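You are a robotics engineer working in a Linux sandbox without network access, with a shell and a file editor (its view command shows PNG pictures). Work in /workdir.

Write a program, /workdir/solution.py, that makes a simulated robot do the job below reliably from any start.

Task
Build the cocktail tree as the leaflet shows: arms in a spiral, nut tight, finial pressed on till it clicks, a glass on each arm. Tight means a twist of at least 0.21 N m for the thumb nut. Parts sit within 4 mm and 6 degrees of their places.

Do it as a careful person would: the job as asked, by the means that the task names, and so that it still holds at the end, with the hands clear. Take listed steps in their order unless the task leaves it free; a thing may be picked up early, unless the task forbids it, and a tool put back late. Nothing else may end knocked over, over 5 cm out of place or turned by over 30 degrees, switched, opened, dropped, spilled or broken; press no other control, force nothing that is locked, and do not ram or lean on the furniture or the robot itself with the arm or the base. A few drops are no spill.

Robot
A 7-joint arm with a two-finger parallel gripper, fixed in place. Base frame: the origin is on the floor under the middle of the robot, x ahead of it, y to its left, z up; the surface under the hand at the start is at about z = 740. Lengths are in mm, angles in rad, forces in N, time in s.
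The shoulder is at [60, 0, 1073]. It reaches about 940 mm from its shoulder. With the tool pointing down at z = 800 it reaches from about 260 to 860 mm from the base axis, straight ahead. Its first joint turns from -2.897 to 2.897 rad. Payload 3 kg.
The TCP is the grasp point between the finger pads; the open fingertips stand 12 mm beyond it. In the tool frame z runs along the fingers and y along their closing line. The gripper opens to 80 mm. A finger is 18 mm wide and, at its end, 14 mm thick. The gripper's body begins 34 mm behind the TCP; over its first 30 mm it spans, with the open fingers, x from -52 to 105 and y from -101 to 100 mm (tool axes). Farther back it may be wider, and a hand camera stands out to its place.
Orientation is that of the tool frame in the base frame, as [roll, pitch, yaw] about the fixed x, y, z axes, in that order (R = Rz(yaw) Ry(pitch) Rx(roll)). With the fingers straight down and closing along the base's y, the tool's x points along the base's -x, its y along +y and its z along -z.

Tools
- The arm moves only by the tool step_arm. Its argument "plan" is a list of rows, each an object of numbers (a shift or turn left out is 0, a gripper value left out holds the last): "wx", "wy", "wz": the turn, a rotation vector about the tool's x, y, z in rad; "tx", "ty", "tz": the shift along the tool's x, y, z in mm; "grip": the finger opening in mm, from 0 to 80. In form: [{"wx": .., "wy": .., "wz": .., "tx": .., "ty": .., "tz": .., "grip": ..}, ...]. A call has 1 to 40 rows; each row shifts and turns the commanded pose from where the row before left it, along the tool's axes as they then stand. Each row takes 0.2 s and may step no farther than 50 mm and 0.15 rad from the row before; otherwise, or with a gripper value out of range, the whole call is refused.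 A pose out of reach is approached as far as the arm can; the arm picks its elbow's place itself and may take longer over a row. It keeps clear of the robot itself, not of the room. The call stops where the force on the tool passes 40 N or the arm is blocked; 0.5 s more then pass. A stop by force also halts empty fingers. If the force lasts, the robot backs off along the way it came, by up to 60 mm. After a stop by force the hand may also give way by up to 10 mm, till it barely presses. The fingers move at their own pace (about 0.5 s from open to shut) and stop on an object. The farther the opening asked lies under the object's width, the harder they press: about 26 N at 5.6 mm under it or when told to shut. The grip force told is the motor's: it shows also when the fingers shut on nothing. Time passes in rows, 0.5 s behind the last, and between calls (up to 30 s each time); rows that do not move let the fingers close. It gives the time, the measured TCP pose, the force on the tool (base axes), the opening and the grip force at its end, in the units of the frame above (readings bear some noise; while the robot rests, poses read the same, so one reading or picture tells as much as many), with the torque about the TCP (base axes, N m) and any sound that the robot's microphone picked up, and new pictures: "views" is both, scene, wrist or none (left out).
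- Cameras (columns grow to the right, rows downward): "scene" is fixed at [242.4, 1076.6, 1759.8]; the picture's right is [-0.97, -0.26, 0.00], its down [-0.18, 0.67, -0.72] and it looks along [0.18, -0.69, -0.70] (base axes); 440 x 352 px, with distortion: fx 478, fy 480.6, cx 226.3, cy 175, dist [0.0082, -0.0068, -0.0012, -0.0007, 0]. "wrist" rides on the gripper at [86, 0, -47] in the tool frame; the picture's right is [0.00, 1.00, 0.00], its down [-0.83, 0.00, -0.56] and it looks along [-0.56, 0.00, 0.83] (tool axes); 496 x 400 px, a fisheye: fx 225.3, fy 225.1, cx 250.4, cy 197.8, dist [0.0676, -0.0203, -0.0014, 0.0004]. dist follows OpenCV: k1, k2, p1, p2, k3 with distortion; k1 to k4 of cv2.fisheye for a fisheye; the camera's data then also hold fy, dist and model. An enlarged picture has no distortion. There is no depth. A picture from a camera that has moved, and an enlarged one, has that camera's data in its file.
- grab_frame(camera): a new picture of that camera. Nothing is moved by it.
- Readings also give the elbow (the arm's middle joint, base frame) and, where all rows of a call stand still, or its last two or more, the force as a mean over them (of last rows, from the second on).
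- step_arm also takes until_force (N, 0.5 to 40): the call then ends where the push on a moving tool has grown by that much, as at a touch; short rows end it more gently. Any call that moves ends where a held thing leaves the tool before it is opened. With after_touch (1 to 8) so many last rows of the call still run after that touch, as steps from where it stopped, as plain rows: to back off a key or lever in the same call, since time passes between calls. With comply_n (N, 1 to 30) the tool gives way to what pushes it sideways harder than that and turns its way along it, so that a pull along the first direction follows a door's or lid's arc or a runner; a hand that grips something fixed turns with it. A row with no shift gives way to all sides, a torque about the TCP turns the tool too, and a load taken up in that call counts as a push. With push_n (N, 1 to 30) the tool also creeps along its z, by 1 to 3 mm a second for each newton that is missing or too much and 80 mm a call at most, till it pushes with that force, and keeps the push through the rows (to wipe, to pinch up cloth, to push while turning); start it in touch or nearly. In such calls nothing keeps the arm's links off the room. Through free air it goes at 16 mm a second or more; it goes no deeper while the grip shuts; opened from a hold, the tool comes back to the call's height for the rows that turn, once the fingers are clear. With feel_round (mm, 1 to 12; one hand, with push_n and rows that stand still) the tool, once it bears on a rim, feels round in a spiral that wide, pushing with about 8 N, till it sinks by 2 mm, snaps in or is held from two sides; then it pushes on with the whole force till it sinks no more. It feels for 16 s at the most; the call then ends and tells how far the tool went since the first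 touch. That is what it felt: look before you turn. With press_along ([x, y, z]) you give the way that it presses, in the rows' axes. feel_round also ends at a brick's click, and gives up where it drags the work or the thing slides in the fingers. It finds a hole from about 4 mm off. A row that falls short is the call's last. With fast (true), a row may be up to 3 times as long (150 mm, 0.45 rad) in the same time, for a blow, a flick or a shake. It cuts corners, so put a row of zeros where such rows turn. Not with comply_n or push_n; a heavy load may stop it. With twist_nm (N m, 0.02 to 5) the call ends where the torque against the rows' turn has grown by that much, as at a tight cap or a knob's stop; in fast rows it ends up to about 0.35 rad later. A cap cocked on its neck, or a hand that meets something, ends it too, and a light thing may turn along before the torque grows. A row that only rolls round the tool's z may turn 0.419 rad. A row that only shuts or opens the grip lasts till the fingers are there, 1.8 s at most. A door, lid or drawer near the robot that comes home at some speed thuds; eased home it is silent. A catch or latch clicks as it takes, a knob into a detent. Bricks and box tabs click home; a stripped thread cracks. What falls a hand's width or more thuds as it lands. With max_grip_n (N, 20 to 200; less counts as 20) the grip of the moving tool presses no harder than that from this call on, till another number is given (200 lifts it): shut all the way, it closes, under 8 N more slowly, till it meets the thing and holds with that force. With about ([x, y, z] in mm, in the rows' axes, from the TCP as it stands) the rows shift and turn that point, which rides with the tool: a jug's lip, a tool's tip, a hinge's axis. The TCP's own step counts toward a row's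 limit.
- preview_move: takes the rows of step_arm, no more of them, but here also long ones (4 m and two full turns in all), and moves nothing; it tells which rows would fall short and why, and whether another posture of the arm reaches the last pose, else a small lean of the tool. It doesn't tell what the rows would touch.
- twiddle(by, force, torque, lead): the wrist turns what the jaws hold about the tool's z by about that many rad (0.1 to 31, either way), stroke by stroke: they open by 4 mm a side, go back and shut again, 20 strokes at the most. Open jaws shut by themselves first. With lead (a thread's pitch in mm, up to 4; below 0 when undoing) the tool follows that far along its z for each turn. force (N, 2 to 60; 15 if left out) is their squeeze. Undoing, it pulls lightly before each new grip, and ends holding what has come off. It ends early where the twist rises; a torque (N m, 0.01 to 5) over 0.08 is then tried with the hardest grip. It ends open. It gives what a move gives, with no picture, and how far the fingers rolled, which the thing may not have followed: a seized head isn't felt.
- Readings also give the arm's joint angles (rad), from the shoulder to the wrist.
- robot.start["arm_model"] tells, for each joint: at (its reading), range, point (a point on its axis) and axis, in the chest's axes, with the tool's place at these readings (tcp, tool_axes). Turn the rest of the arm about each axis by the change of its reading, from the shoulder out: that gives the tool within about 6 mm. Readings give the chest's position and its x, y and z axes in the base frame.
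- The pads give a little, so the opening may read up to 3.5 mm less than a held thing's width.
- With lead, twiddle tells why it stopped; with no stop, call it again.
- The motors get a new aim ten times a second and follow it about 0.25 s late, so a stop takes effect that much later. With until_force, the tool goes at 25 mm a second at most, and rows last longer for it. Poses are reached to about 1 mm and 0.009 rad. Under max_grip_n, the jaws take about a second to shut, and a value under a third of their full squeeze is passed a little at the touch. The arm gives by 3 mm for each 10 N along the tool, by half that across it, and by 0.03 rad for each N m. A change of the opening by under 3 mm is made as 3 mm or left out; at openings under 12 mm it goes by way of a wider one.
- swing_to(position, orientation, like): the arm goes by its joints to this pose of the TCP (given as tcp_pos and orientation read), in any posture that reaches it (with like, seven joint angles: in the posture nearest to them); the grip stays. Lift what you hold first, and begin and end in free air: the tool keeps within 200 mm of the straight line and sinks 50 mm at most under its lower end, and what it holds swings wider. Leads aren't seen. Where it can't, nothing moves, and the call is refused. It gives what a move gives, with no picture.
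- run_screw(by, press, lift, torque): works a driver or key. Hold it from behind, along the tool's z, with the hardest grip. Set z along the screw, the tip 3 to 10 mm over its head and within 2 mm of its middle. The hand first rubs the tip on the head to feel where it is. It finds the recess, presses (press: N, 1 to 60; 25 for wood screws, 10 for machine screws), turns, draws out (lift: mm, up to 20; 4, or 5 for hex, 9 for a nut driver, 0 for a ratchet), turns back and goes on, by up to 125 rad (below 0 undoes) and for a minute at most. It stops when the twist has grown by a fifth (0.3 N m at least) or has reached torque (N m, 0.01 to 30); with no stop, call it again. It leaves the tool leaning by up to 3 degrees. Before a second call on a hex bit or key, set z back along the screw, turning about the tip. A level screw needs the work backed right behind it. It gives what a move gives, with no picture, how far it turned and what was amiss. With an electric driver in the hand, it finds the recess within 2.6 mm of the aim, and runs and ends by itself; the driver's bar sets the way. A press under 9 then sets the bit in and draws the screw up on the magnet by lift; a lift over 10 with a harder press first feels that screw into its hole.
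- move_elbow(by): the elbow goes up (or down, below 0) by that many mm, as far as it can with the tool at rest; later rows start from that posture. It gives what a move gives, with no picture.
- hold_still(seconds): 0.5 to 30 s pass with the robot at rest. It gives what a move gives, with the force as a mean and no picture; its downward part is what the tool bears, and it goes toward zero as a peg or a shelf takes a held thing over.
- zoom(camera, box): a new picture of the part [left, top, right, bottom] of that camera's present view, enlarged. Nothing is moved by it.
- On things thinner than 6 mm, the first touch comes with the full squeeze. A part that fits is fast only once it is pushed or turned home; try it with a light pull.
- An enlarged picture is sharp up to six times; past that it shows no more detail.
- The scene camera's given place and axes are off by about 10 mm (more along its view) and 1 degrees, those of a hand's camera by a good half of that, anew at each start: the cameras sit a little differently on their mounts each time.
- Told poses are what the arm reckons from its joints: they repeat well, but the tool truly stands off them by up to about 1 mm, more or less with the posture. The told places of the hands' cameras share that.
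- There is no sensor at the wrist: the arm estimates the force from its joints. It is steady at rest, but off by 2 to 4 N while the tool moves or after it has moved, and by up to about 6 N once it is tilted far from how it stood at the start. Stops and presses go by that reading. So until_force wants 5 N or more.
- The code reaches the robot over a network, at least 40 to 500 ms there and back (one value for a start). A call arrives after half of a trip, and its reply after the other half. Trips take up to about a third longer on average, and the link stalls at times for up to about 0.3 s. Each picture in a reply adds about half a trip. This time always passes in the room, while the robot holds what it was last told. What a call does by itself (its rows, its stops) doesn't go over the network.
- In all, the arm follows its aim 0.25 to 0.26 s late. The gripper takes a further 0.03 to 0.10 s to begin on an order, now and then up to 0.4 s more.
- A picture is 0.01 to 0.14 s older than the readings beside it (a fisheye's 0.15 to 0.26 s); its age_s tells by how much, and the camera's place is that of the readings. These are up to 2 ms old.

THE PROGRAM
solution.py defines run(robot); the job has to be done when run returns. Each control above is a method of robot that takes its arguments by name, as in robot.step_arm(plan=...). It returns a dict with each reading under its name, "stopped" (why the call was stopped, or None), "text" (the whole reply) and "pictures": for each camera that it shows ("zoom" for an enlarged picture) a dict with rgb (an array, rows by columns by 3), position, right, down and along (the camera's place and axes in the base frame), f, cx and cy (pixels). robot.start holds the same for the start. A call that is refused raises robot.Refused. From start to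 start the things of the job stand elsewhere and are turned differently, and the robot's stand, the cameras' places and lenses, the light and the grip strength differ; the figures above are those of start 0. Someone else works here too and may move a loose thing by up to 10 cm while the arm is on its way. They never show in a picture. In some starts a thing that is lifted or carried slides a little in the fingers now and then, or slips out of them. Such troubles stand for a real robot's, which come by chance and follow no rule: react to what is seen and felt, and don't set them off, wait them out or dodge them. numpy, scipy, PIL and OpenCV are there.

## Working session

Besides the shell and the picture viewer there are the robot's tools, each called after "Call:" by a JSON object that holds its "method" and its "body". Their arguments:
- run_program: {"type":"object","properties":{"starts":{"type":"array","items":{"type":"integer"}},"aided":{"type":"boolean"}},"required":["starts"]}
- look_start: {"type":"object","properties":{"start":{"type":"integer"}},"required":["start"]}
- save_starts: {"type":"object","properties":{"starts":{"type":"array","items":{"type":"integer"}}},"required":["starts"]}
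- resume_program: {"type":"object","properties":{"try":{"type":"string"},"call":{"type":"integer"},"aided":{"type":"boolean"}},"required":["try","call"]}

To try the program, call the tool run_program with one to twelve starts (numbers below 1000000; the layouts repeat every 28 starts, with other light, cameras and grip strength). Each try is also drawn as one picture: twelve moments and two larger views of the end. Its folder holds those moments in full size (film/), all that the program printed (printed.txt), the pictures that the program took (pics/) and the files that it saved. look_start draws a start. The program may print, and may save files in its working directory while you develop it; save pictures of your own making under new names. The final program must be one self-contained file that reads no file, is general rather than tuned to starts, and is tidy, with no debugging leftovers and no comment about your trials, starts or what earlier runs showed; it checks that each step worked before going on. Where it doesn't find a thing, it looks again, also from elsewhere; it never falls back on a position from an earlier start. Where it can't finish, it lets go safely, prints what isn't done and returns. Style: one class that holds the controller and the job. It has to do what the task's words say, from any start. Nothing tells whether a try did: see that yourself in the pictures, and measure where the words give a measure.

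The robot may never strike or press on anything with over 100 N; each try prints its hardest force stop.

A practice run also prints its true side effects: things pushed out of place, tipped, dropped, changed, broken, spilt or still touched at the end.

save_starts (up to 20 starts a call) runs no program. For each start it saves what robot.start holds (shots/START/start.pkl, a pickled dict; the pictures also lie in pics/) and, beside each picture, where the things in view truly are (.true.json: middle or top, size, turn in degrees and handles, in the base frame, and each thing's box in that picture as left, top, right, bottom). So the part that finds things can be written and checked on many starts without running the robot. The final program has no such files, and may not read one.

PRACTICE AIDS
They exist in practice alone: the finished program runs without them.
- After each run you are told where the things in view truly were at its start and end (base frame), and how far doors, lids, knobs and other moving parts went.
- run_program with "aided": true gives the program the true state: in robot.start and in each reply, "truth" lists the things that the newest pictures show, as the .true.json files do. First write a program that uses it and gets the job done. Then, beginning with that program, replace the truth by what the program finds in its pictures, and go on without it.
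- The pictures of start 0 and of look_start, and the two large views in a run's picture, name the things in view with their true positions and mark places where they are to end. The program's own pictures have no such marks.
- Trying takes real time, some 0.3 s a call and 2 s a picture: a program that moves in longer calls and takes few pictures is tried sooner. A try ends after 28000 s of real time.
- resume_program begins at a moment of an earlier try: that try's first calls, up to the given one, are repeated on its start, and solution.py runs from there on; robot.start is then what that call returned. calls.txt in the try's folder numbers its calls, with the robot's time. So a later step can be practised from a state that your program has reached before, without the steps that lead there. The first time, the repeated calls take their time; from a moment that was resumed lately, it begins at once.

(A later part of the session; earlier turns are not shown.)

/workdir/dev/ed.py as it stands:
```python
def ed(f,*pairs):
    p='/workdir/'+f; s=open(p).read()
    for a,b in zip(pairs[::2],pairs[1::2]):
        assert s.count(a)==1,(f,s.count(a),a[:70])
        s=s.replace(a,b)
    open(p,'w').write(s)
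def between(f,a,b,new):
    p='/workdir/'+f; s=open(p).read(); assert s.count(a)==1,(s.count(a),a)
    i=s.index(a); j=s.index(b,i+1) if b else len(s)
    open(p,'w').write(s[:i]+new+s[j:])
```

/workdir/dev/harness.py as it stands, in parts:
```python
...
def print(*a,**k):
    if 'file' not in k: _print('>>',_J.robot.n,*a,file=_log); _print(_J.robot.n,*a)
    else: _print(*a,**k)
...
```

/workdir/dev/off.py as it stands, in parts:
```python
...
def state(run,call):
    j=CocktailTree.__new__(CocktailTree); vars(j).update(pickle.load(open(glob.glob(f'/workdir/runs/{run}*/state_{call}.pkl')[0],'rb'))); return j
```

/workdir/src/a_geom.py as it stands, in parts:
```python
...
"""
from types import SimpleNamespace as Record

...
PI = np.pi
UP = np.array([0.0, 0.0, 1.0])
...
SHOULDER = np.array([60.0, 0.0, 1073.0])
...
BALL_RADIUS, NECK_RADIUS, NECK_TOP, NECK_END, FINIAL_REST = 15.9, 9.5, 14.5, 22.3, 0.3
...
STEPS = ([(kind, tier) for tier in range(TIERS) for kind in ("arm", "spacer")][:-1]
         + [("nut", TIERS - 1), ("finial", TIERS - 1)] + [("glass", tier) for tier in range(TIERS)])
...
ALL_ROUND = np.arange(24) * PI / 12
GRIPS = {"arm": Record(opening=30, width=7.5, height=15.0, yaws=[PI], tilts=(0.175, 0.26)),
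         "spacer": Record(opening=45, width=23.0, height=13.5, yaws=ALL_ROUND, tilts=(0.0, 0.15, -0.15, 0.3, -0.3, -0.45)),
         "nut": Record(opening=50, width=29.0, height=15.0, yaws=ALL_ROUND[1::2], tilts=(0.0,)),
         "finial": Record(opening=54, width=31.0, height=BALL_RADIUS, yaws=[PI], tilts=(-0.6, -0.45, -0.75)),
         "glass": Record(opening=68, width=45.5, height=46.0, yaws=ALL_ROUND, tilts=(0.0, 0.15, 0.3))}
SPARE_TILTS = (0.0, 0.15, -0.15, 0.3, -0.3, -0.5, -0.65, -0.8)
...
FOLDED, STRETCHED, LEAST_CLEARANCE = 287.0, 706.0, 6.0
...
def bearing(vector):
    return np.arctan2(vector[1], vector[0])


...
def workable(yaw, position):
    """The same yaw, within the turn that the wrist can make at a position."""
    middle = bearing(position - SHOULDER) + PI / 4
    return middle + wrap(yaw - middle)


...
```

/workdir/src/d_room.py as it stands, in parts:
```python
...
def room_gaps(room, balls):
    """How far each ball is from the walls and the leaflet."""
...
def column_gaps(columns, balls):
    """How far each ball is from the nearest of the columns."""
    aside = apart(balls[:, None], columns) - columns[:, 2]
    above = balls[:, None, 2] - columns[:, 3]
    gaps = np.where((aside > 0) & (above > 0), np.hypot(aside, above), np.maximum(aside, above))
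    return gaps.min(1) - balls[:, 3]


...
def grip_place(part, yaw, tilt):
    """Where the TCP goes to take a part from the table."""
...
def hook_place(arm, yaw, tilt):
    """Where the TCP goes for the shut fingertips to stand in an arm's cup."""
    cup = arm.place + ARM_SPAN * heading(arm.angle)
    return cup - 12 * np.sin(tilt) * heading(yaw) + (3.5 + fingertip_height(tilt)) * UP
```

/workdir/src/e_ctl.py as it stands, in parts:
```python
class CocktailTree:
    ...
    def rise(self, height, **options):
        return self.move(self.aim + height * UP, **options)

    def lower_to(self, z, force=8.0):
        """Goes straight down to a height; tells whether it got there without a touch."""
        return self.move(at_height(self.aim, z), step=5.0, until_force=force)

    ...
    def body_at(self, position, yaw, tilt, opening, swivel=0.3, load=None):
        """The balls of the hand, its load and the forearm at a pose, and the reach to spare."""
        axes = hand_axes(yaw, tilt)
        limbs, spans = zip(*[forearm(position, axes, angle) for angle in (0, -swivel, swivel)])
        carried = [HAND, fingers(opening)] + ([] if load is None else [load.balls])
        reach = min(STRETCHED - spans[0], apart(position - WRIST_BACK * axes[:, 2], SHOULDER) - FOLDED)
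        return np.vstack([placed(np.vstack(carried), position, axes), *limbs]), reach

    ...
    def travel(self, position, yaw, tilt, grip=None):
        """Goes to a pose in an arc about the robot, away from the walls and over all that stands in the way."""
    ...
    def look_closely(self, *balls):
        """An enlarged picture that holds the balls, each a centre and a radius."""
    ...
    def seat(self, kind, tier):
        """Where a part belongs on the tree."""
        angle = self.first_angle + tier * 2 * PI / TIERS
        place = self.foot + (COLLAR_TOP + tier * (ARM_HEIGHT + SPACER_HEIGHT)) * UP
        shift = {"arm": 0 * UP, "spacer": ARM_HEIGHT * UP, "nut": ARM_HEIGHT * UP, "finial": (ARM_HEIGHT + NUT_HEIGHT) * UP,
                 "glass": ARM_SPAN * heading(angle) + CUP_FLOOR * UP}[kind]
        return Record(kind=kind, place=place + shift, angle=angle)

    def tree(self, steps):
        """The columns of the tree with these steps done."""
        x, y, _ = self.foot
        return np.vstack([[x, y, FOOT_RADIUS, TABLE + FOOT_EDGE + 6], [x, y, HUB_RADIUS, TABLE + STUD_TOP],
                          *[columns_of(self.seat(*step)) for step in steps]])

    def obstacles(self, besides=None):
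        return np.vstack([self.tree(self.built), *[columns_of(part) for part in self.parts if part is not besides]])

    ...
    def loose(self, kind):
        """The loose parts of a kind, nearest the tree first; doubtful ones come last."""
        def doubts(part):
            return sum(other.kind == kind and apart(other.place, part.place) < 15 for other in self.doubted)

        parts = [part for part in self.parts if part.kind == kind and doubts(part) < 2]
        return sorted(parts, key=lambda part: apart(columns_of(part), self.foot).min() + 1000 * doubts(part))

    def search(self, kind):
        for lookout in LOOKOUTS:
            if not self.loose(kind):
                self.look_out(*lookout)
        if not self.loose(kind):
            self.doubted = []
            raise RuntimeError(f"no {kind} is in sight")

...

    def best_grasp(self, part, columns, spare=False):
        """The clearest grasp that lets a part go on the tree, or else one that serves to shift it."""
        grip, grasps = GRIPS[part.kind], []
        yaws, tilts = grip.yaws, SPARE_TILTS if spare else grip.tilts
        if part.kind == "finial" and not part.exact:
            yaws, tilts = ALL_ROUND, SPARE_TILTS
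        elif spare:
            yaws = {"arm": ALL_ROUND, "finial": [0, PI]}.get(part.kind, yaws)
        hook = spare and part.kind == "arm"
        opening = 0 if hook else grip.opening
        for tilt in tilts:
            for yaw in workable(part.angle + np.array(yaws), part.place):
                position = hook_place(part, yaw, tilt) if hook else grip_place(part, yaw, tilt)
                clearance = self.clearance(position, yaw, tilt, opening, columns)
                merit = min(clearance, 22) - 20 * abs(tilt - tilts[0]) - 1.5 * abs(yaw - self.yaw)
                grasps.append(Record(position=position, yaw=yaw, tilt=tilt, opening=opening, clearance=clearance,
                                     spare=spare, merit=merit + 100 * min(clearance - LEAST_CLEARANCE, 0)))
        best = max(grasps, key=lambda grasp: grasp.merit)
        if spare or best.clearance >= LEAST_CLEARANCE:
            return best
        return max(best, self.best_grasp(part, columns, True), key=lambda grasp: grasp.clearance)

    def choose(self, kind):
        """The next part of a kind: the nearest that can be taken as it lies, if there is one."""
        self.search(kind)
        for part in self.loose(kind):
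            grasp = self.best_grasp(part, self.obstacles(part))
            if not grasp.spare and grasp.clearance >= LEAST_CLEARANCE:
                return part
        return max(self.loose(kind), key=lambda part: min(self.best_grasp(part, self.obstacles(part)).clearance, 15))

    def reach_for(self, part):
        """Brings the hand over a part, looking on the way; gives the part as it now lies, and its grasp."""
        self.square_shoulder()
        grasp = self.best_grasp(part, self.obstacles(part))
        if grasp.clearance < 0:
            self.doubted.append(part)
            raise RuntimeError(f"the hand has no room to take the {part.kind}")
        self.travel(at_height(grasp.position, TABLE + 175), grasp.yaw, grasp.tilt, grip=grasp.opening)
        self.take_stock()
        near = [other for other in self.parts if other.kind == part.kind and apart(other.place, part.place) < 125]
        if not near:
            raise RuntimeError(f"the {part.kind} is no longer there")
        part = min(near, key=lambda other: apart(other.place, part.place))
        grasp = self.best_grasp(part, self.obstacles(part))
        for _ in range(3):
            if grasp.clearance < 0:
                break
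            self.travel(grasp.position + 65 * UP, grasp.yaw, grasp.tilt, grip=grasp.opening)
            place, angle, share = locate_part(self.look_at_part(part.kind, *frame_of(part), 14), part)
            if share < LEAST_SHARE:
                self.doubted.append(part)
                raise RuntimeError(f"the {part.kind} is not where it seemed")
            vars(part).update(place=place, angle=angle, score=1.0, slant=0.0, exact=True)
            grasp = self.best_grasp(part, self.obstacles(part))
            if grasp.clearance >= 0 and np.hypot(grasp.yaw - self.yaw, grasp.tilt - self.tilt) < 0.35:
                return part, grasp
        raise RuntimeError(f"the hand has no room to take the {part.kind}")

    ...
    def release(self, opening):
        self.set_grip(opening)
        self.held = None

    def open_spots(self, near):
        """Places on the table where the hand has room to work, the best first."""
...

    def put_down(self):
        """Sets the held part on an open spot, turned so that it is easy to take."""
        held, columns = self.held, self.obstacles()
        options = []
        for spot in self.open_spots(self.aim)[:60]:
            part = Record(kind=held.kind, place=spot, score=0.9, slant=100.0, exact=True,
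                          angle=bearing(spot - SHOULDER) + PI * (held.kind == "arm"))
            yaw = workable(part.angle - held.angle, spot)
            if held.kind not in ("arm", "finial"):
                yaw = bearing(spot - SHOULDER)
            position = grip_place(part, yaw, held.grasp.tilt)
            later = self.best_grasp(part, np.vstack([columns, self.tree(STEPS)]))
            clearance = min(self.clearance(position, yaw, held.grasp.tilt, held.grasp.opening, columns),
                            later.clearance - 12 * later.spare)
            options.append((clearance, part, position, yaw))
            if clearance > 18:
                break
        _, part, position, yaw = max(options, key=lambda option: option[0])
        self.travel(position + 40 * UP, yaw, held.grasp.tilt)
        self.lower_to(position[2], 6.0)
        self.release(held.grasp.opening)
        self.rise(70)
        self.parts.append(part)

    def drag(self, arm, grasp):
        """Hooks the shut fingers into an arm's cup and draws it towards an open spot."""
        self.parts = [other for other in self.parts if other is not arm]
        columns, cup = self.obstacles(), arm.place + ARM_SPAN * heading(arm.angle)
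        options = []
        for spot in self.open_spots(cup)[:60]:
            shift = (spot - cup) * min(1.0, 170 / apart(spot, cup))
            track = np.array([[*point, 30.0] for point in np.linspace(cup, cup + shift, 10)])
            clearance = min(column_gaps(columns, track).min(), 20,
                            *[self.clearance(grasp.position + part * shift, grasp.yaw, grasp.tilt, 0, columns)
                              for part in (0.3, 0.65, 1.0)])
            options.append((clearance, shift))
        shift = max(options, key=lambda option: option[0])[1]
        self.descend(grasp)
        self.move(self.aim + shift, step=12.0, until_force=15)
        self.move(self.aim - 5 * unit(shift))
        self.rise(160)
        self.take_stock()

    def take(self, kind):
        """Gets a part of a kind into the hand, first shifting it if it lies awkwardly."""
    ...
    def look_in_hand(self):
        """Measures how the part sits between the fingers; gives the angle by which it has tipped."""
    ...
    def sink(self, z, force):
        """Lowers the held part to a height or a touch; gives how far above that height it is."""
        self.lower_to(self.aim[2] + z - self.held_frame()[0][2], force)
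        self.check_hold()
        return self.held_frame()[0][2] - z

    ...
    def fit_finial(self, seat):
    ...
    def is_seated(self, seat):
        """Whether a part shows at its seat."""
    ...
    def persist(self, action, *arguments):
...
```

```bash
cd /workdir; sed -n 421,900p src/e_ctl.py
```

```text
            options.append((clearance, shift))
        shift = max(options, key=lambda option: option[0])[1]
        self.descend(grasp)
        self.move(self.aim + shift, step=12.0, until_force=15)
        self.move(self.aim - 5 * unit(shift))
        self.rise(160)
        self.take_stock()

    def take(self, kind):
        """Gets a part of a kind into the hand, first shifting it if it lies awkwardly."""
        for _ in range(4):
            part, grasp = self.reach_for(self.choose(kind))
            if grasp.spare and kind == "arm":
                self.drag(part, grasp)
                continue
            self.grab(part, grasp)
            if not grasp.spare:
                return
            self.put_down()
        raise RuntimeError(f"the {kind} cannot be brought to a handy place")

    def make_room(self):
        """Shifts the parts that the growing tree would put out of the hand's reach."""
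        for kind in GRIPS:
            turns = [i for i, step in enumerate(STEPS) if step[0] == kind]
            for part, index in zip(self.loose(kind), turns):
                if kind == "finial" and apart(part.place, self.foot) < 260:
                    part, _ = self.reach_for(part)
                now, later = (max(self.best_grasp(part, self.tree(STEPS[:count]), spare).clearance
                                  for spare in (False, True)) for count in (0, index))
                if later < min(14, now - 1):
                    part, grasp = self.reach_for(part)
                    if grasp.spare and kind == "arm":
                        self.drag(part, grasp)
                    else:
                        self.grab(part, grasp)
                        self.put_down()

    # -------------------------------------------------------- building the tree

    def held_frame(self):
        tool = read_axes(self.reply)
        return self.tcp + tool @ self.held.origin, tool @ self.held.axes

    def look_in_hand(self):
        """Measures how the part sits between the fingers; gives the angle by which it has tipped."""
        held = self.held
        origin, axes = self.held_frame()
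        view = self.look_at_part(held.kind, origin, axes, 8)
        ranges, lever = ([5, 0.8, 6, 0.01, 0.12, 0.015], 50) if held.kind == "arm" else ([3, 0.8, 6, 0.02, 0.12, 0], 20)
        fit = locate([view], OUTLINES[held.kind], origin, axes, ranges, 1.2, lever)
        if fit.share < 0.4:
            raise RuntimeError(f"the {held.kind} has shifted in the fingers")
        tool = read_axes(self.reply)
        held.origin, held.axes = (fit.origin - self.tcp) @ tool, tool.T @ fit.axes
        return np.arccos(min(1.0, fit.axes[:, 2] @ axes[:, 2]))

    def holding_pose(self, origin, yaw):
        """The hand pose that has the held part upright at a place; an arm takes its turn from yaw too."""
        tilt = np.arctan2(-self.held.axes[0, 2], -self.held.axes[2, 2])
        if self.held.kind == "arm":
            yaw -= wrap(bearing(hand_axes(0.0, tilt) @ self.held.axes[:, 0]) - PI)
        return origin - hand_axes(yaw, tilt) @ self.held.origin, yaw, tilt

    def align(self, origin, yaw):
        """Brings the held part upright to a place and works off the arm's own error."""
        self.move(*self.holding_pose(origin, yaw))
        for _ in range(2):
            miss = origin - self.held_frame()[0]
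            if np.linalg.norm(miss[:2]) > 0.55:
                self.move(self.aim + 0.7 * miss.clip(-2, 2))
        self.check_hold()

    def sink(self, z, force):
        """Lowers the held part to a height or a touch; gives how far above that height it is."""
        self.lower_to(self.aim[2] + z - self.held_frame()[0][2], force)
        self.check_hold()
        return self.held_frame()[0][2] - z

    def sight_stud(self, yaw):
        """Measures the stud's place with the hand turned as it will be when it works there."""
        position, yaw, tilt = self.holding_pose(self.foot + (STUD_TOP + 28) * UP, yaw)
        self.bring_camera(self.foot, 15, position[2], yaw, tilt)
        view = self.look_closely((self.foot + STUD_TOP * UP, 16))
        fit = locate([view], stud_outline, self.foot, LEVEL, [7, 7, 0.2, 0, 0, 0], 0.7)
        if fit.share < 0.4:
            raise RuntimeError("the stud is not where it was")
        self.foot = at_height(fit.origin, TABLE)

    def over_stud(self, yaw):
        self.sight_stud(yaw)
        self.look_in_hand()
        self.move(*self.holding_pose(self.foot + (STUD_TOP + 28) * UP, yaw))
        self.align(self.foot + (STUD_TOP + 4) * UP, yaw)

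    def fit_arm(self, seat):
        yaw = workable(seat.angle + PI, self.foot)
        self.over_stud(yaw)
        if self.sink(TABLE + STUD_FOOT + 3, 8.0) > 2 or self.look_in_hand() > 0.05:
            raise RuntimeError("the arm's hub caught on the stud")
        self.align(self.foot + (STUD_FOOT + 3) * UP, yaw)
        if self.sink(TABLE + HEX_TOP - 7, 10.0) > 2 or self.look_in_hand() > 0.05:
            raise RuntimeError("the arm's hub caught on the pole")
        self.sink(seat.place[2] + 0.5, 12.0)
        self.release(GRIPS["arm"].opening)
        self.rise(60)

    def fit_spacer(self, seat):
        self.over_stud(bearing(self.foot - SHOULDER))
        self.lower_to(TABLE + STUD_TOP - 29.5, 10.0)
        self.check_hold()
        if self.held_frame()[0][2] > TABLE + STUD_FOOT + 3:
            raise RuntimeError("the spacer caught on the stud")
        self.release(GRIPS["spacer"].opening)
        self.rise(60)

    def fit_nut(self, seat):
        self.over_stud(bearing(self.foot - SHOULDER))
        if self.sink(seat.place[2] + 4, 7.0) > 8:
            raise RuntimeError("the nut caught on the stud")
        self.held = None
        for _ in range(6):
            reply = self.call("twiddle", by=18, force=15, torque=0.35, lead=THREAD_PITCH)
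            self.adopt_pose()
            if reply["stopped"]:
                break
        self.rise(60)

    def roomiest_yaw(self, origin, opening):
        """The yaw at which the hand is clearest of the tree while it has its part at a place."""
        columns = np.vstack([columns_of(self.seat(*step)) for step in self.built if step[0] in ("arm", "glass")])
        if self.held.kind == "glass":
            columns = self.obstacles()
        return max(workable(ALL_ROUND, origin), key=lambda yaw: min(
            self.clearance(*self.holding_pose(origin, yaw), opening, columns), 25) - abs(yaw - self.yaw))

    def fit_finial(self, seat):
        home = seat.place + NECK_END * UP
        above = self.foot + (STUD_TOP + NECK_END) * UP
        yaw = self.roomiest_yaw(home, GRIPS["finial"].opening)
        self.travel(*self.holding_pose(above + 22 * UP, yaw))
        self.look_in_hand()
        self.align(above + 4 * UP, yaw)
        self.look_closely((above - NECK_END * UP, 22))
        self.sink(home[2] - 2, 8.0)
        self.look_closely((above - NECK_END * UP, 22))
        self.sink(home[2] - 8, 28.0)
        self.look_closely((above - NECK_END * UP, 22))
        self.release(GRIPS["finial"].opening)
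        self.rise(70)

    def fit_glass(self, seat):
        yaw = self.roomiest_yaw(seat.place, 62)
        self.travel(*self.holding_pose(seat.place + 62 * UP, yaw))
        self.look_in_hand()
        axes = turn(seat.angle * UP)
        view = self.look_closely((seat.place, CUP_RADIUS + 12))
        fit = locate([view], cup_outline, seat.place - CUP_FLOOR * UP, axes, [6, 6, 1.5, 0.01, 0.03, 0], 1.2)
        if fit.share < 0.4:
            raise RuntimeError("the arm's cup is not where it should be")
        floor = fit.origin + CUP_FLOOR * UP
        self.align(floor + 14 * UP, yaw)
        if self.sink(floor[2] - 0.5, 6.0) > 5:
            raise RuntimeError("the glass caught on the cup's rim")
        self.release(62)
        self.rise(70)

    def is_seated(self, seat):
        """Whether a part shows at its seat."""
        axes = turn(seat.angle * UP)
        origin = seat.place + (seat.kind == "finial") * NECK_END * UP
        view = self.look_at_part(seat.kind, origin, axes, 10)
        spin = 0.05 if seat.kind == "arm" else 0
        fit = locate([view], OUTLINES[seat.kind], origin, axes, [1.5, 1.5, 7, 0, 2 * spin, spin], 1.2, 50)
        return fit.share > 0.45 and np.linalg.norm(fit.origin - origin) < 5.5

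    def do_step(self, kind, tier):
        if self.held is None:
            self.take(kind)
        getattr(self, f"fit_{kind}")(self.seat(kind, tier))
        if not self.is_seated(self.seat(kind, tier)):
            raise RuntimeError(f"the {kind} is not on its seat")
        self.built.append((kind, tier))

    def recover(self):
        """Draws the hand up and out of a setback, and looks at the table."""
        if self.foot is None:
            return
        self.rise(max(0.0, TABLE + (STUD_TOP + 45 if apart(self.aim, self.foot) < 130 else 180) - self.aim[2]))
        if self.held is None and self.room.walls:
            self.take_stock()

    def persist(self, action, *arguments):
        for attempt in range(6):
            try:
                return action(*arguments)
            except RuntimeError as setback:
                if attempt == 5:
                    raise
                print(f"Trying again: {setback}.")
                self.recover()

    def build(self):
        try:
            for action in (self.find_foot, self.calibrate, self.read_hexagon, self.survey, self.make_room):
                self.persist(action)
            for step in STEPS:
                self.persist(self.do_step, *step)
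            print("The cocktail tree is built.")
        except RuntimeError as setback:
            missing = ", ".join(f"{kind} {tier + 1}" for kind, tier in STEPS if (kind, tier) not in self.built)
            print(f"Stopped, as {setback}. Not done: {missing}.")


def run(robot):
    CocktailTree(robot).build()
```

```bash
cd /workdir; for f in dev/harness.py dev/mk.py dev/off.py dev/c1.py dev/ed.py dev/tl.py dev/lg.sh dev/mt.py; do echo "--- $f"; cat $f; done; ls runs/018_start0 | head -30
```

```text
--- dev/harness.py


# ===== dev harness
import pickle, base64, os, time, sys
np.set_printoptions(suppress=True,precision=2,linewidth=200)
os.makedirs('fits',exist_ok=True)
_log=open('log.txt','w',buffering=1)
def L(*a): print(*a,file=_log)
_STD=('time_s','tcp_pos','orientation','ft_force','moment','finger_gap','grip_force','joint angles','elbow','chest','joints allow','mean force')
class Spy:
    def __init__(s,r,n=0): s._r=r; s.n=n; s.start=r.start; s.Refused=r.Refused
    def __getattr__(s,k):
        f=getattr(s._r,k)
        def g(**kw):
            try: r=f(**kw)
            except s.Refused as e:
                L('REFUSED',k,e); raise
            s.n+=1
            if k not in('zoom','grab_frame','preview_move'):
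                fr=sys._getframe(1); names=[]
                while fr and len(names)<9:
                    names.append(fr.f_code.co_name); fr=fr.f_back
                names=[n for n in names if n not in('call','follow','move','persist','build','run','do_step','w','<module>','custom')][:3]
                ex=[l for l in r['text'].split('\n') if l and not l.startswith(_STD+('stops so far','stopped'))]
                L(f"{s.n} t{r['time_s']:.0f} {'<'.join(names)} p{r['tcp_pos']} F{r['ft_force']} Mz{r['moment'][2]} g{r['finger_gap']} e{(r['elbow']-SHOULDER)@heading(bearing(r['tcp_pos']-SHOULDER)+PI/2):.0f} q{np.round(r['joint angles'][2::2],1)}",r['stopped'] or '',ex or '')
            return r
        return g
def _draw(view,items,text='',size=420):
    im=view.rgb.astype(np.uint8); P=[]
    for outline,o,A in items:
        e=seen_edges(view,outline,o,A); P.append(project(view,o+e[:,:3]@A.T))
    P=np.vstack(P); k=size/max(im.shape[:2])
    im=cv2.resize(im,None,fx=k,fy=k,interpolation=cv2.INTER_AREA)
    for p in ((P+.5)*k-.5).clip(-1e3,1e3): cv2.circle(im,(int(p[0]*16),int(p[1]*16)),12,(0,255,255),-1,cv2.LINE_AA,4)
    cv2.putText(im,text,(3,28),0,.45,(255,255,0),1); return im[:,:,::-1]
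_locate=locate; _J=None; _best={}
def locate(views,outline,origin,axes,ranges,*a,**k):
    r=_locate(views,outline,origin,axes,ranges,*a,**k)
    name=getattr(outline,'__name__','x').replace('_outline',''); key=(_J.robot.n,name)
    if r.share>=_best.get(key,-1):
        _best[key]=r.share
        d=(r.origin-origin)@axes; w=Rotation.from_matrix(axes.T@r.axes).as_rotvec()
        L(f'   fit {_J.robot.n} {name} {sys._getframe(1).f_code.co_name} share {r.share:.2f} at {r.origin} d{d} w{np.round(w*57.3,1)}')
        cv2.imwrite(f'fits/{_J.robot.n:03d}_{name}.jpg',_draw(views[0],[(outline,r.origin,r.axes)],f'{r.share:.2f} {np.round(d,1)}'))
        if KEEP:
            v=dict(vars(views[0])); v['rgb']=cv2.imencode('.png',v['rgb'].astype(np.uint8))[1]; v.pop('tone')
            pickle.dump((v,origin,axes,ranges,a,k),open(f'fits/{_J.robot.n:03d}_{name}.pkl','wb'))
    return r
def _state(j): return {k:v for k,v in vars(j).items() if k not in('robot',)}
_persist=CocktailTree.persist
def _p(self,action,*a):
    L('==',self.robot.n,action.__name__,a,time.strftime('%M:%S'))
    pickle.dump(_state(self),open(f'state_{self.robot.n}.pkl','wb'))
    if STOP and (action.__name__,*a)==STOP: raise SystemExit
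    r=_persist(self,action,*a)
    if action.__name__=='survey':
        L('mount',self.mount*[1,1,1,57,57,57],'foot',self.foot,'first',np.degrees(self.first_angle),'room',self.room.low,self.room.high,np.degrees(bearing(self.room.axes[:,0])),self.room.walls,self.room.leaflet)
        L(' '.join(f'{p.kind[:2]}({p.place[0]:.0f},{p.place[1]:.0f}){p.score:.2f}' for p in self.parts))
    return r
CocktailTree.persist=_p
_print=print
def print(*a,**k):
    if 'file' not in k: _print('>>',_J.robot.n,*a,file=_log); _print(_J.robot.n,*a)
    else: _print(*a,**k)
def run(robot):
    global _J
    try:
        if STATE is None:
            _J=CocktailTree(Spy(robot)); _J.build()
        else:
            _J=CocktailTree.__new__(CocktailTree); vars(_J).update(pickle.loads(base64.b64decode(STATE))); _J.robot=Spy(robot,CALL)
            custom(_J)
    except SystemExit: pass
def custom(j):
    for step in STEPS:
        if step not in j.built: j.persist(j.do_step,*step)
--- dev/mk.py
# usage: mk.py final | mk.py [stop=expr] [from=try:call] [custom=file] [keep=0]
import sys,base64,glob
src=''.join(open(f).read().rstrip('\n')+'\n\n\n' for f in sorted(glob.glob('/workdir/src/?_*.py'))).rstrip('\n')+'\n'
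while '\n\n\n\n' in src: src=src.replace('\n\n\n\n','\n\n\n')
if sys.argv[1:]!=['final']:
    o=dict(a.split('=',1) for a in sys.argv[1:])
    src+=open('/workdir/dev/harness.py').read()+f"STOP={o.get('stop')}\nKEEP={o.get('keep',1)}\n"
    if 'from' in o:
        t,c=o['from'].split(':'); f=glob.glob(f'/workdir/runs/{t}*/state_{c}.pkl')[0]
        src+=f"CALL={c}\nSTATE={base64.b64encode(open(f,'rb').read())!r}\n"
    else: src+="STATE=None\n"
    if 'custom' in o: src+=open(o['custom']).read()
open('/workdir/solution.py','w').write(src); compile(src,'s','exec')
--- dev/off.py
# offline access to the controller with a saved state
import glob,pickle,sys,time
for _f in sorted(glob.glob('/workdir/src/?_*.py')): exec(open(_f).read())
np.set_printoptions(suppress=True,precision=2,linewidth=200)
def state(run,call):
    j=CocktailTree.__new__(CocktailTree); vars(j).update(pickle.load(open(glob.glob(f'/workdir/runs/{run}*/state_{call}.pkl')[0],'rb'))); return j
--- dev/c1.py
def custom(j):
    j.held=None
    seat=j.seat('nut',5)
    for i in range(3):
        r=j.call('twiddle',by=17,force=15,torque=0.35,lead=1.25); j.adopt_pose()
        j.is_seated(seat)
        if r['stopped'] or r['fingers rolled']<15: break
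    L({k:v for k,v in r.items() if k not in ('text','pictures')})
    j.persist(j.rise,60)
    j.is_seated(seat); j.is_seated(j.seat('arm',5))
    j.built.append(('nut',5))
    j.persist(j.take,'finial')
    j.persist(j.check_hold)
    j.fit_finial(j.seat('finial',5)); j.is_seated(j.seat('finial',5)); j.built.append(('finial',5))
    for k in range(2): j.persist(j.do_step,'glass',k)
    j.persist(j.check_hold)
--- dev/ed.py
def ed(f,*pairs):
    p='/workdir/'+f; s=open(p).read()
    for a,b in zip(pairs[::2],pairs[1::2]):
        assert s.count(a)==1,(f,s.count(a),a[:70])
        s=s.replace(a,b)
    open(p,'w').write(s)
def between(f,a,b,new):
    p='/workdir/'+f; s=open(p).read(); assert s.count(a)==1,(s.count(a),a)
    i=s.index(a); j=s.index(b,i+1) if b else len(s)
    open(p,'w').write(s[:i]+new+s[j:])
--- dev/tl.py
import sys,glob,json,pickle,os
for _f in ('a_geom','b_fit','c_map'): exec(open(f'/workdir/src/{_f}.py').read())
np.set_printoptions(suppress=True,precision=2,linewidth=200)
MOUNT=np.array([85.8,0,-47.05]); MAX=np.array([[0,1,0],[-.82705,0,-.56213],[-.56213,0,.82705]]).T
def mkview(p,gap=80,mount=np.zeros(6)):
    A=picture_axes(p); tool=A@MAX.T; o=np.array(p['position'],float)
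    eye,axes=posed(o,A,mount)
    rgb=p['rgb'].astype(np.float32)
    return Record(eye=eye,axes=axes,told=(o,A),tool=tool,tcp=o-tool@MOUNT,gap=gap,rgb=rgb,tone=cv2.GaussianBlur(np.sqrt(rgb),(0,0),0.8),
       focus=np.array([p['f'],p.get('fy',p['f'])]),centre=np.array([p['cx'],p['cy']]),dist=p['dist'] if p.get('model')=='fisheye' else None)
def loadpic(f):
    p=json.load(open(f+'.json')); p['rgb']=cv2.imread(f+'.png')[:,:,::-1].copy(); return p
def save(f,ims,cols=3,size=None):
    ims=[np.nan_to_num(i).clip(0,255).astype(np.uint8) for i in ims]
    if size: ims=[cv2.resize(i,None,fx=size/max(i.shape[:2]),fy=size/max(i.shape[:2]),interpolation=cv2.INTER_AREA if size<max(i.shape[:2]) else cv2.INTER_LINEAR) for i in ims]
    H=max(i.shape[0] for i in ims); W=max(i.shape[1] for i in ims)
    ims=[np.pad(i,((0,H-i.shape[0]),(0,W-i.shape[1]),(0,0))) for i in ims]
    while len(ims)%cols: ims.append(np.zeros_like(ims[0]))
    cv2.imwrite(f,np.vstack([np.hstack(ims[i:i+cols]) for i in range(0,len(ims),cols)])[:,:,::-1])
def draw(view,items,text='',crop=False,size=400):
    im=view.rgb.astype(np.uint8).copy(); P=[]
    for outline,o,A in items:
        e=seen_edges(view,outline,o,A); P.append(project(view,o+e[:,:3]@A.T))
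    P=np.vstack(P) if P else np.zeros((0,2))
    k=size/max(im.shape[:2]); off=np.zeros(2)
    if crop and len(P):
        lo,hi=P.min(0),P.max(0); h=(hi-lo).max()*.65+5; off=(lo+hi)/2-h; k=size/2/h
    im=cv2.warpAffine(im,np.array([[k,0,-off[0]*k],[0,k,-off[1]*k]]),(size,size),flags=cv2.INTER_CUBIC)
    for p in (P-off)*k: cv2.circle(im,(int(p[0]*16),int(p[1]*16)),14,(0,255,255),-1,cv2.LINE_AA,4)
    cv2.putText(im,text,(3,14),0,.45,(255,255,0),1); return im
def loaddata(d):
    D=pickle.load(open(d+'/data.pkl','rb'))
    for k,v in list(D.items()):
            v=Record(**v); v.rgb=v.rgb.astype(np.float32); v.tone=cv2.GaussianBlur(np.sqrt(v.rgb),(0,0),0.8); D[k]=v
    return D
def rect(v,O,u,w,half,n=500,grid=5):
    O,u,w=map(lambda a:np.array(a,float),(O,u,w))
    g=(np.arange(n)-(n-1)/2)*2*half/n
    U,W=np.meshgrid(g,-g); im=np.nan_to_num(sample(v.rgb,project(v,O+U[...,None]*u+W[...,None]*w))).astype(np.uint8)
    ov=im.copy()
    for t in np.arange(-int(half/grid)*grid,half,grid):
        k=int(round((n-1)/2+t*n/2/half)); col=(255,0,0) if t==0 else (0,255,255)
        cv2.line(ov,(k,0),(k,n),col,1); cv2.line(ov,(0,k),(n,k),col,1)
    return cv2.addWeighted(im,.8,ov,.2,0)
def side(v,O,half,n=500,grid=5):
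    d=np.array(O)-v.eye; u=np.array([d[1],-d[0],0]); return rect(v,O,u/np.linalg.norm(u),UP,half,n,grid)
def top(v,O,half,n=500,grid=5): return rect(v,O,[1,0,0],[0,1,0],half,n,grid)
def truth(s):
    T={}
    for f in glob.glob(f'/workdir/shots/{s}/pics/*.true.json'):
        for t in json.load(open(f))['things']: T[tuple(t['centre'])]=t
    return list(T.values())
def fitdims(names,items,reaches=(2,1.5,1,.7,.5,.5,.4,.4),show=True):
    """items: (views, outline, origin, axes, spread6). Gauss-Newton on poses and global dimensions."""
    G=globals(); x=np.array([G[n] for n in names],float); P=[np.zeros(6) for _ in items]; nd=len(names); N=nd+6*len(items)
    def setd(x):
        for n,v in zip(names,x): G[n]=float(v)
    for reach in reaches:
        J=[];r=[];w=[]
        for k,(vs,ol,o,A,sp) in enumerate(items):
            for v in vs:
                setd(x); oo,AA=posed(o,A,P[k]); eye=(v.eye-oo)@AA; e=ol(eye); keep=~behind_hand(v,oo+e[:,:3]@AA.T,0.); 
                sc=pixels_per_mm(v,oo); px,nm=edge_pixels(v,e,oo,AA); off,st=nearest_contrast(v,px,nm,max(reach*sc,2))
                j=np.zeros((len(e),N))
                for i in range(nd):
                    y=x.copy(); y[i]+=1e-4; setd(y); e2=ol(eye)
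                    if len(e2)==len(e): j[:,i]=np.sum((project(v,oo+e2[:,:3]@AA.T)-px)*nm,1)/1e-4
                setd(x)
                for i in range(6):
                    o2,A2=posed(o,A,P[k]+1e-5*np.eye(6)[i]); j[:,nd+6*k+i]=np.sum((project(v,o2+e[:,:3]@A2.T)-px)*nm,1)/1e-5
                J.append(j/sc); r.append(off/sc); w.append(keep*st**2/(st**2+.09))
        J,r,w=map(np.concatenate,(J,r,w)); sp=np.r_[np.full(nd,5.),np.concatenate([np.maximum(i[4],1e-5) for i in items])]
        cur=np.r_[np.zeros(nd),np.concatenate(P)]; d=np.zeros(N); s=max(reach/3,.1)
        for wd in (3,2,1,1):
            W=w/(1+((r-J@d)/(wd*s))**2)/(3*s)**2; H=J.T@(J*W[:,None])+np.diag(sp**-2.); d=np.linalg.solve(H,J.T@(W*r)-cur/sp**2)
        x=x+d[:nd]; P=[p+d[nd+6*k:nd+6*k+6] for k,p in enumerate(P)]
    setd(x)
    if show: print({n:f'{v:.2f}±{e:.2f}' for n,v,e in zip(names,x,np.sqrt(np.diag(np.linalg.inv(H))))})
    return [posed(i[2],i[3],p) for i,p in zip(items,P)]
def loadfit(f):
    v,o,A,rg,a,k=pickle.load(open(f,'rb')); v=Record(**v); v.rgb=cv2.imdecode(v.rgb,1).astype(np.float32); v.tone=cv2.GaussianBlur(np.sqrt(v.rgb),(0,0),0.8); return v,o,A
def loadstate(run):
    return pickle.load(open(sorted(glob.glob(f'/workdir/runs/{run}*/state_*.pkl'),key=lambda f:int(f.split('_')[-1][:-4]))[-1],'rb'))
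--- dev/lg.sh
#!/bin/bash
# lg.sh run from to
awk -v a=$2 -v b=$3 '{n=($1=="=="||$1==">>"||$1=="fit")?$2:$1; if(n+0>=a&&n+0<=b)print}' /workdir/runs/$1*/log.txt | cut -c1-${4:-230}
--- dev/mt.py
import sys,cv2,numpy as np,glob
# usage: mt.py out cols size [rot] files...
out,cols,size=sys.argv[1],int(sys.argv[2]),int(sys.argv[3]); fs=sys.argv[4:]
rot=False
if fs[0]=='rot': rot=True; fs=fs[1:]
ims=[]
for f in fs:
    a=cv2.imread(f)
    if rot: a=a[::-1,::-1].copy()
    s=size/max(a.shape[:2]); a=cv2.resize(a,None,fx=s,fy=s,interpolation=cv2.INTER_AREA if s<1 else cv2.INTER_CUBIC)
    ims.append((a,f))
H=max(a.shape[0] for a,_ in ims)
o=[]
for a,f in ims:
    b=np.zeros((H,size,3),np.uint8); b[:a.shape[0],:a.shape[1]]=a[:,:size]
    cv2.putText(b,f.split('/')[-1][:-4],(3,14),0,.45,(0,255,255),1); o.append(b)
while len(o)%cols: o.append(np.zeros_like(o[0]))
cv2.imwrite(out,np.vstack([np.hstack(o[i:i+cols]) for i in range(0,len(o),cols)]))
calls.txt
film
film.png
fits
log.txt
pics
printed.txt
solution.py
state_329.pkl
state_332.pkl
```

View /workdir/start0/pics/000_scene.png

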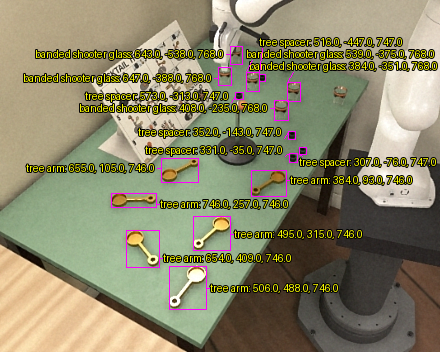

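```bash
cd /workdir; dev/lg.sh 018 332 375 200; cat > /tmp/a.py <<'E'
exec(open('/workdir/dev/off.py').read())
j=state('018',332); print(j.foot,j.built[-2:],j.yaw)
spot=np.array([575,208,740.])
part=Record(kind='finial',place=spot,angle=bearing(spot-SHOULDER),exact=True)
j.parts=[p for p in j.parts if p.kind!='finial']
cols=j.obstacles()
for tilt in GRIPS['finial'].tilts:
    yaw=workable(part.angle+PI,spot); pos=grip_place(part,yaw,tilt)
    balls,reach=j.body_at(pos,yaw,tilt,54)
    g=column_gaps(cols,balls)
    print(tilt,yaw,pos,reach,g.min(),balls[g.argmin()],room_gaps(j.room,balls).min(),abs(yaw-bearing(pos-SHOULDER)-PI/4))
E
python3 /tmp/a.py
```

```text
   fit 332 arm is_seated share 0.74 at [506.89 -25.39 901.07] d[0.35 0.99 1.07] w[ 0.   0.2 -0.4]
== 332 take ('finial',) 47:16
333 t788 travel<reach_for<take p[541.3, -249.5, 915.8] F[-0.2, 2.2, -0.5] Mz0.04 g54.3 e15 q[-0.2  0.1 -1.3]  
335 t791 travel<reach_for<take p[541.2, -250.1, 821.4] F[0.2, 1.8, -1.8] Mz-0.09 g54.3 e25 q[-0.2  0.2 -1.4]  
   fit 336 ball locate_part share 0.98 at [ 543.4  -248.78  756.04] d[1.81 0.82 0.14] w[-0.  0.  0.]
   fit 336 finial <genexpr> share 0.98 at [ 543.38 -248.81  756.11] d[ 0.06 -0.03  0.05] w[ 7.7 -1.5 -0. ]
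337 t795 travel<reach_for<take p[543.3, -249.7, 822.3] F[0.2, 0.4, 0.6] Mz-0.13 g54.3 e80 q[-0.4 -0.  -0.5]  
   fit 338 ball locate_part share 0.96 at [ 544.13 -248.82  756.08] d[ 0.75 -0.01  0.18] w[-0.  0.  0.]
   fit 338 finial <genexpr> share 0.97 at [ 544.12 -248.81  756.15] d[0.07 0.01 0.04] w[ 7.6 -1.2 -0. ]
339 t797 descend<grab<take p[544.5, -249.3, 802.4] F[0.0, 2.5, 0.0] Mz0.05 g54.3 e82 q[-0.4 -0.  -0.5]  
340 t800 lower_to<descend<grab p[543.8, -248.9, 761.0] F[-1.1, 2.6, 1.3] Mz0.02 g54.3 e85 q[-0.4  0.  -0.5]  
341 t801 descend<grab<take p[544.1, -248.8, 756.8] F[-0.3, 1.4, 1.7] Mz0.05 g54.3 e86 q[-0.4  0.  -0.5]  
342 t802 set_grip<grab<take p[544.0, -248.8, 756.8] F[-0.2, 1.5, 1.8] Mz0.05 g30.5 e86 q[-0.4  0.  -0.5]  
343 t808 travel<put_down<take p[573.5, 208.3, 795.6] F[0.1, 2.9, 0.0] Mz0.34 g30.2 e18 q[-0.1  0.1 -0.1]  
344 t810 lower_to<put_down<take p[573.8, 207.7, 756.9] F[-1.3, 2.2, 2.7] Mz0.1 g30.2 e18 q[-0.1  0.1 -0.1]  
345 t812 set_grip<release<put_down p[573.9, 207.7, 755.8] F[-1.2, 2.0, 0.4] Mz0.0 g54.3 e18 q[-0.1  0.1 -0.1]  
346 t813 rise<put_down<take p[573.3, 207.0, 825.8] F[-1.8, 2.3, -2.0] Mz0.03 g54.3 e17 q[-0.1  0.1 -0. ]  
347 t815 travel<reach_for<take p[573.6, 208.3, 914.5] F[-0.7, 1.7, -1.0] Mz0.1 g54.3 e9 q[-0.1  0.  -0. ]  
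349 t818 travel<reach_for<take p[577.3, 206.9, 820.2] F[-0.5, 3.2, -2.2] Mz-0.02 g54.3 e19 q[-0.1  0.1  0. ]  
   fit 350 ball locate_part share 0.97 at [573.75 207.76 755.92] d[-3.48  0.48  0.02] w[ 0. -0.  0.]
   fit 350 finial <genexpr> share 0.97 at [573.75 207.77 755.95] d[0.02 0.01 0.  ] w[15.  -1.1 -0. ]
   fit 350 finial <genexpr> share 0.97 at [573.77 207.77 755.95] d[ 0.03 -0.   -0.01] w[-13.9  -1.2   0. ]
351 t821 descend<grab<take p[573.7, 207.4, 800.7] F[-0.2, 1.3, -2.9] Mz-0.08 g54.3 e19 q[-0.1  0.1  0. ]  
352 t823 lower_to<descend<grab p[573.2, 207.5, 758.7] F[-0.1, 2.7, -1.3] Mz0.01 g54.3 e20 q[-0.1  0.1  0. ]  
353 t825 descend<grab<take p[574.1, 207.9, 756.1] F[-1.0, 2.4, -0.7] Mz0.07 g54.3 e19 q[-0.1  0.1  0. ]  
354 t826 set_grip<grab<take p[574.0, 207.9, 756.2] F[-1.4, 2.2, -0.6] Mz0.02 g30.5 e19 q[-0.1  0.1  0. ]  
355 t828 travel<put_down<take p[574.1, 207.8, 795.2] F[-0.2, 1.3, -0.8] Mz0.03 g30.5 e16 q[-0.1  0.1 -0.1]  
356 t831 lower_to<put_down<take p[573.4, 207.7, 756.4] F[-0.6, 0.0, 0.6] Mz-0.09 g30.5 e16 q[-0.1  0.1 -0.1] stopped in row 8: the force on the tool changed by as much as was asked; the commanded pose
357 t833 set_grip<release<put_down p[573.5, 207.7, 756.4] F[-0.5, 0.1, 0.0] Mz-0.08 g54.3 e16 q[-0.1  0.1 -0.1]  
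358 t834 rise<put_down<take p[573.8, 207.4, 826.2] F[1.0, 1.1, -2.5] Mz-0.02 g54.3 e12 q[-0.1  0.1 -0.1]  
359 t836 travel<reach_for<take p[574.8, 207.4, 915.0] F[-0.4, 1.7, -2.3] Mz-0.17 g54.3 e8 q[-0.1  0.  -0. ]  
361 t839 travel<reach_for<take p[576.9, 208.3, 821.0] F[0.9, 0.9, -1.8] Mz-0.13 g54.3 e12 q[-0.1  0.1  0.1]  
   fit 362 ball locate_part share 0.97 at [573.1  207.81 755.9 ] d[-2.97 -0.61 -0.  ] w[-0. -0.  0.]
   fit 362 finial <genexpr> share 0.96 at [573.11 207.82 755.91] d[ 0.02  0.01 -0.01] w[21.2 -0.5 -0. ]
   fit 362 finial <genexpr> share 0.98 at [573.11 207.81 755.91] d[ 0.01 -0.01 -0.  ] w[-7.6 -1.5  0. ]
363 t841 descend<grab<take p[573.9, 207.4, 800.3] F[0.0, 1.4, -2.5] Mz-0.16 g54.3 e9 q[-0.1  0.1 -0.1]  
364 t844 lower_to<descend<grab p[573.6, 207.7, 759.2] F[-0.1, 3.3, -1.8] Mz-0.12 g54.3 e9 q[-0.   0.1 -0.1]  
365 t845 descend<grab<take p[572.8, 207.4, 755.8] F[-1.5, 2.5, -1.8] Mz-0.2 g54.3 e10 q[-0.   0.1 -0.1]  
366 t848 set_grip<grab<take p[572.8, 207.5, 756.0] F[-1.3, 2.6, -1.8] Mz-0.19 g30.5 e9 q[-0.   0.1 -0.1]  
367 t849 travel<put_down<take p[575.1, 208.3, 795.4] F[-0.7, 1.8, -0.7] Mz-0.21 g30.5 e13 q[-0.1  0.1 -0.1]  
368 t852 lower_to<put_down<take p[575.0, 208.3, 755.9] F[-0.1, 0.6, 0.6] Mz-0.1 g30.5 e12 q[-0.1  0.1 -0.1]  
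369 t854 set_grip<release<put_down p[575.1, 208.5, 754.8] F[0.4, 0.6, -1.2] Mz-0.03 g54.3 e12 q[-0.1  0.1 -0.1]  
370 t855 rise<put_down<take p[574.8, 208.3, 824.9] F[1.8, 0.9, -2.3] Mz0.06 g54.3 e11 q[-0.1  0.1 -0.1]  
371 t857 travel<reach_for<take p[574.9, 207.5, 914.2] F[0.9, 1.2, -1.3] Mz-0.11 g54.3 e6 q[-0.1  0.  -0. ]  
373 t860 travel<reach_for<take p[580.7, 209.5, 820.9] F[0.7, 1.3, -1.3] Mz-0.01 g54.3 e12 q[-0.1  0.1  0.1]  
   fit 374 ball locate_part share 0.97 at [575.12 208.97 755.87] d[-4.09 -0.68 -0.03] w[0. 0. 0.]
   fit 374 finial <genexpr> share 0.96 at [575.15 209.   755.86] d[ 0.    0.02 -0.03] w[21.2 -0.5 -0. ]
   fit 374 finial <genexpr> share 0.97 at [575.14 208.98 755.87] d[ 0.01 -0.01 -0.02] w[-7.6 -1.4  0. ]
375 t862 descend<grab<take p[575.6, 209.0, 800.1] F[0.9, 1.2, -1.8] Mz0.13 g54.3 e9 q[-0.1  0.1 -0. ]  
[507.83 -24.94 740.  ] [('arm', 5), ('nut', 5)] 0.1917829562417055
-0.6 3.5254423816683857 [575.   208.   756.49] 149.84294130093792 -65.18539241608961 [450.22  46.49 890.39  52.  ] 149.63529263559377 2.356194490192345
-0.45 3.5254423816683857 [575.   208.   756.22] 177.07509855053695 -19.350326776152187 [446.93  94.29 911.51  52.  ] 144.9808990193805 2.356194490192345
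-0.75 3.5254423816683857 [575.   208.   756.42] 125.27372110899512 -23.221574328635846 [495.46  42.08 916.83  52.  ] 153.40376949438752 2.356194490192345
```

```bash
cd /workdir; cat > /tmp/e.py <<'E'
exec(open('/workdir/dev/ed.py').read())
between('src/e_ctl.py','    def put_down(self):','    def drag(self','''    def put_down(self):
        """Sets the held part on an open spot, turned so that it is easy to take."""
        held, columns = self.held, self.obstacles()
        last = max(i for i, step in enumerate(STEPS) if step[0] == held.kind)
        crowded = np.vstack([columns, self.tree(STEPS[:last])])
        options = []
        for spot, aside in product(self.open_spots(self.aim)[:150], (0, 0.7, -0.7)):
            yaw = bearing(spot - SHOULDER) + aside
            part = Record(kind=held.kind, place=spot, angle=yaw + PI * (held.kind == "arm"), score=0.9, slant=100.0, exact=True)
            if held.kind in ("arm", "finial"):
                yaw = workable(part.angle - held.angle, spot)
            position = grip_place(part, yaw, held.grasp.tilt)
            clearance = self.clearance(position, yaw, held.grasp.tilt, held.grasp.opening, columns)
            options.append((min(clearance, self.best_grasp(part, crowded).clearance), part, position, yaw))
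            if options[-1][0] > 20:
                break
        _, part, position, yaw = max(options, key=lambda option: option[0])
        self.travel(position + 40 * UP, yaw, held.grasp.tilt)
        self.lower_to(position[2], 6.0)
        self.release(held.grasp.opening)
        self.rise(70)
        self.parts.append(part)

''')
between('src/e_ctl.py','    def best_grasp(self','    def reach_for(self','''    def best_grasp(self, part, columns, spare=False):
        """The clearest grasp that lets a part go on the tree; a spare grasp only serves to shift it."""
        grip, grasps = GRIPS[part.kind], []
        yaws, tilts = grip.yaws, SPARE_TILTS if spare else grip.tilts
        if part.kind == "finial" and not part.exact:
            yaws, tilts = ALL_ROUND, SPARE_TILTS
        elif spare:
            yaws = {"arm": ALL_ROUND, "finial": [0, PI]}.get(part.kind, yaws)
        hook = spare and part.kind == "arm"
        opening = 0 if hook else grip.opening
        for tilt in tilts:
            for yaw in workable(part.angle + np.array(yaws), part.place):
                position = hook_place(part, yaw, tilt) if hook else grip_place(part, yaw, tilt)
                clearance = self.clearance(position, yaw, tilt, opening, columns)
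                merit = min(clearance, 22) - 20 * abs(tilt - tilts[0]) - 1.5 * abs(yaw - self.yaw)
                grasps.append(Record(position=position, yaw=yaw, tilt=tilt, opening=opening, clearance=clearance,
                                     spare=spare, merit=merit + 100 * min(clearance - LEAST_CLEARANCE, 0)))
        return max(grasps, key=lambda grasp: grasp.merit)

    def plan_grasp(self, part):
        columns = self.obstacles(part)
        grasp = self.best_grasp(part, columns)
        if grasp.clearance >= LEAST_CLEARANCE:
            return grasp
        return max(grasp, self.best_grasp(part, columns, True), key=lambda option: option.clearance)

    def choose(self, kind):
        """The next part of a kind: the nearest that can be taken as it lies, if there is one."""
        self.search(kind)
        for part in self.loose(kind):
            if self.best_grasp(part, self.obstacles(part)).clearance >= LEAST_CLEARANCE:
                return part
        return max(self.loose(kind), key=lambda part: min(self.plan_grasp(part).clearance, 15))

''')
s=open('/workdir/src/e_ctl.py').read()
s=s.replace("grasp = self.best_grasp(part, self.obstacles(part))\n","grasp = self.plan_grasp(part)\n")
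open('/workdir/src/e_ctl.py','w').write(s)
ed('src/a_geom.py','from types import','from itertools import product\nfrom types import')
ed('src/e_ctl.py','''        self.look_closely((above - NECK_END * UP, 22))
        self.sink(home[2] - 2, 8.0)
        self.look_closely((above - NECK_END * UP, 22))
        self.sink(home[2] - 8, 28.0)
        self.look_closely((above - NECK_END * UP, 22))
''','''        self.look_in_hand()
        self.sink(home[2] - 2, 8.0)
        self.look_in_hand()
        self.sink(home[2] - 8, 28.0)
        self.look_in_hand()
''')
E
python3 /tmp/e.py; cat > dev/c1.py <<'E'
def custom(j):
    j.persist(j.take,'finial')
    j.persist(j.check_hold)
    j.fit_finial(j.seat('finial',5)); j.is_seated(j.seat('finial',5)); j.built.append(('finial',5))
    for k in range(6): j.persist(j.do_step,'glass',k)
    j.persist(j.check_hold)
E
cat > /tmp/a.py <<'E'
exec(open('/workdir/dev/off.py').read())
j=state('018',332)
p=[p for p in j.parts if p.kind=='finial'][0]; j.parts.remove(p)
j.held=Record(kind='finial',angle=0,grasp=Record(tilt=0,opening=54))
j.travel=lambda *a:print(a); j.lower_to=j.release=j.rise=lambda *a:0
t=time.time(); j.put_down(); print(time.time()-t, j.parts[-1], j.plan_grasp(j.parts[-1]))
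E
python3 /tmp/a.py; sed -i 's/for attempt in range(6):/for attempt in range(4):/; s/if attempt == 5:/if attempt == 3:/' src/e_ctl.py; python3 dev/mk.py from=018:332 custom=dev/c1.py
```

```text
(array([416.51, 198.57, 795.9 ]), np.float64(-0.1918004296551774), 0)
0.028277873992919922 namespace(kind='finial', place=array([416.51, 198.57, 740.  ]), angle=np.float64(-0.1918004296551774), score=0.9, slant=100.0, exact=True) namespace(position=array([416.51, 198.57, 756.49]), yaw=np.float64(2.9497922239346153), tilt=-0.6, opening=54, clearance=np.float64(39.45052881025549), spare=False, merit=np.float64(17.862986098460635))
```

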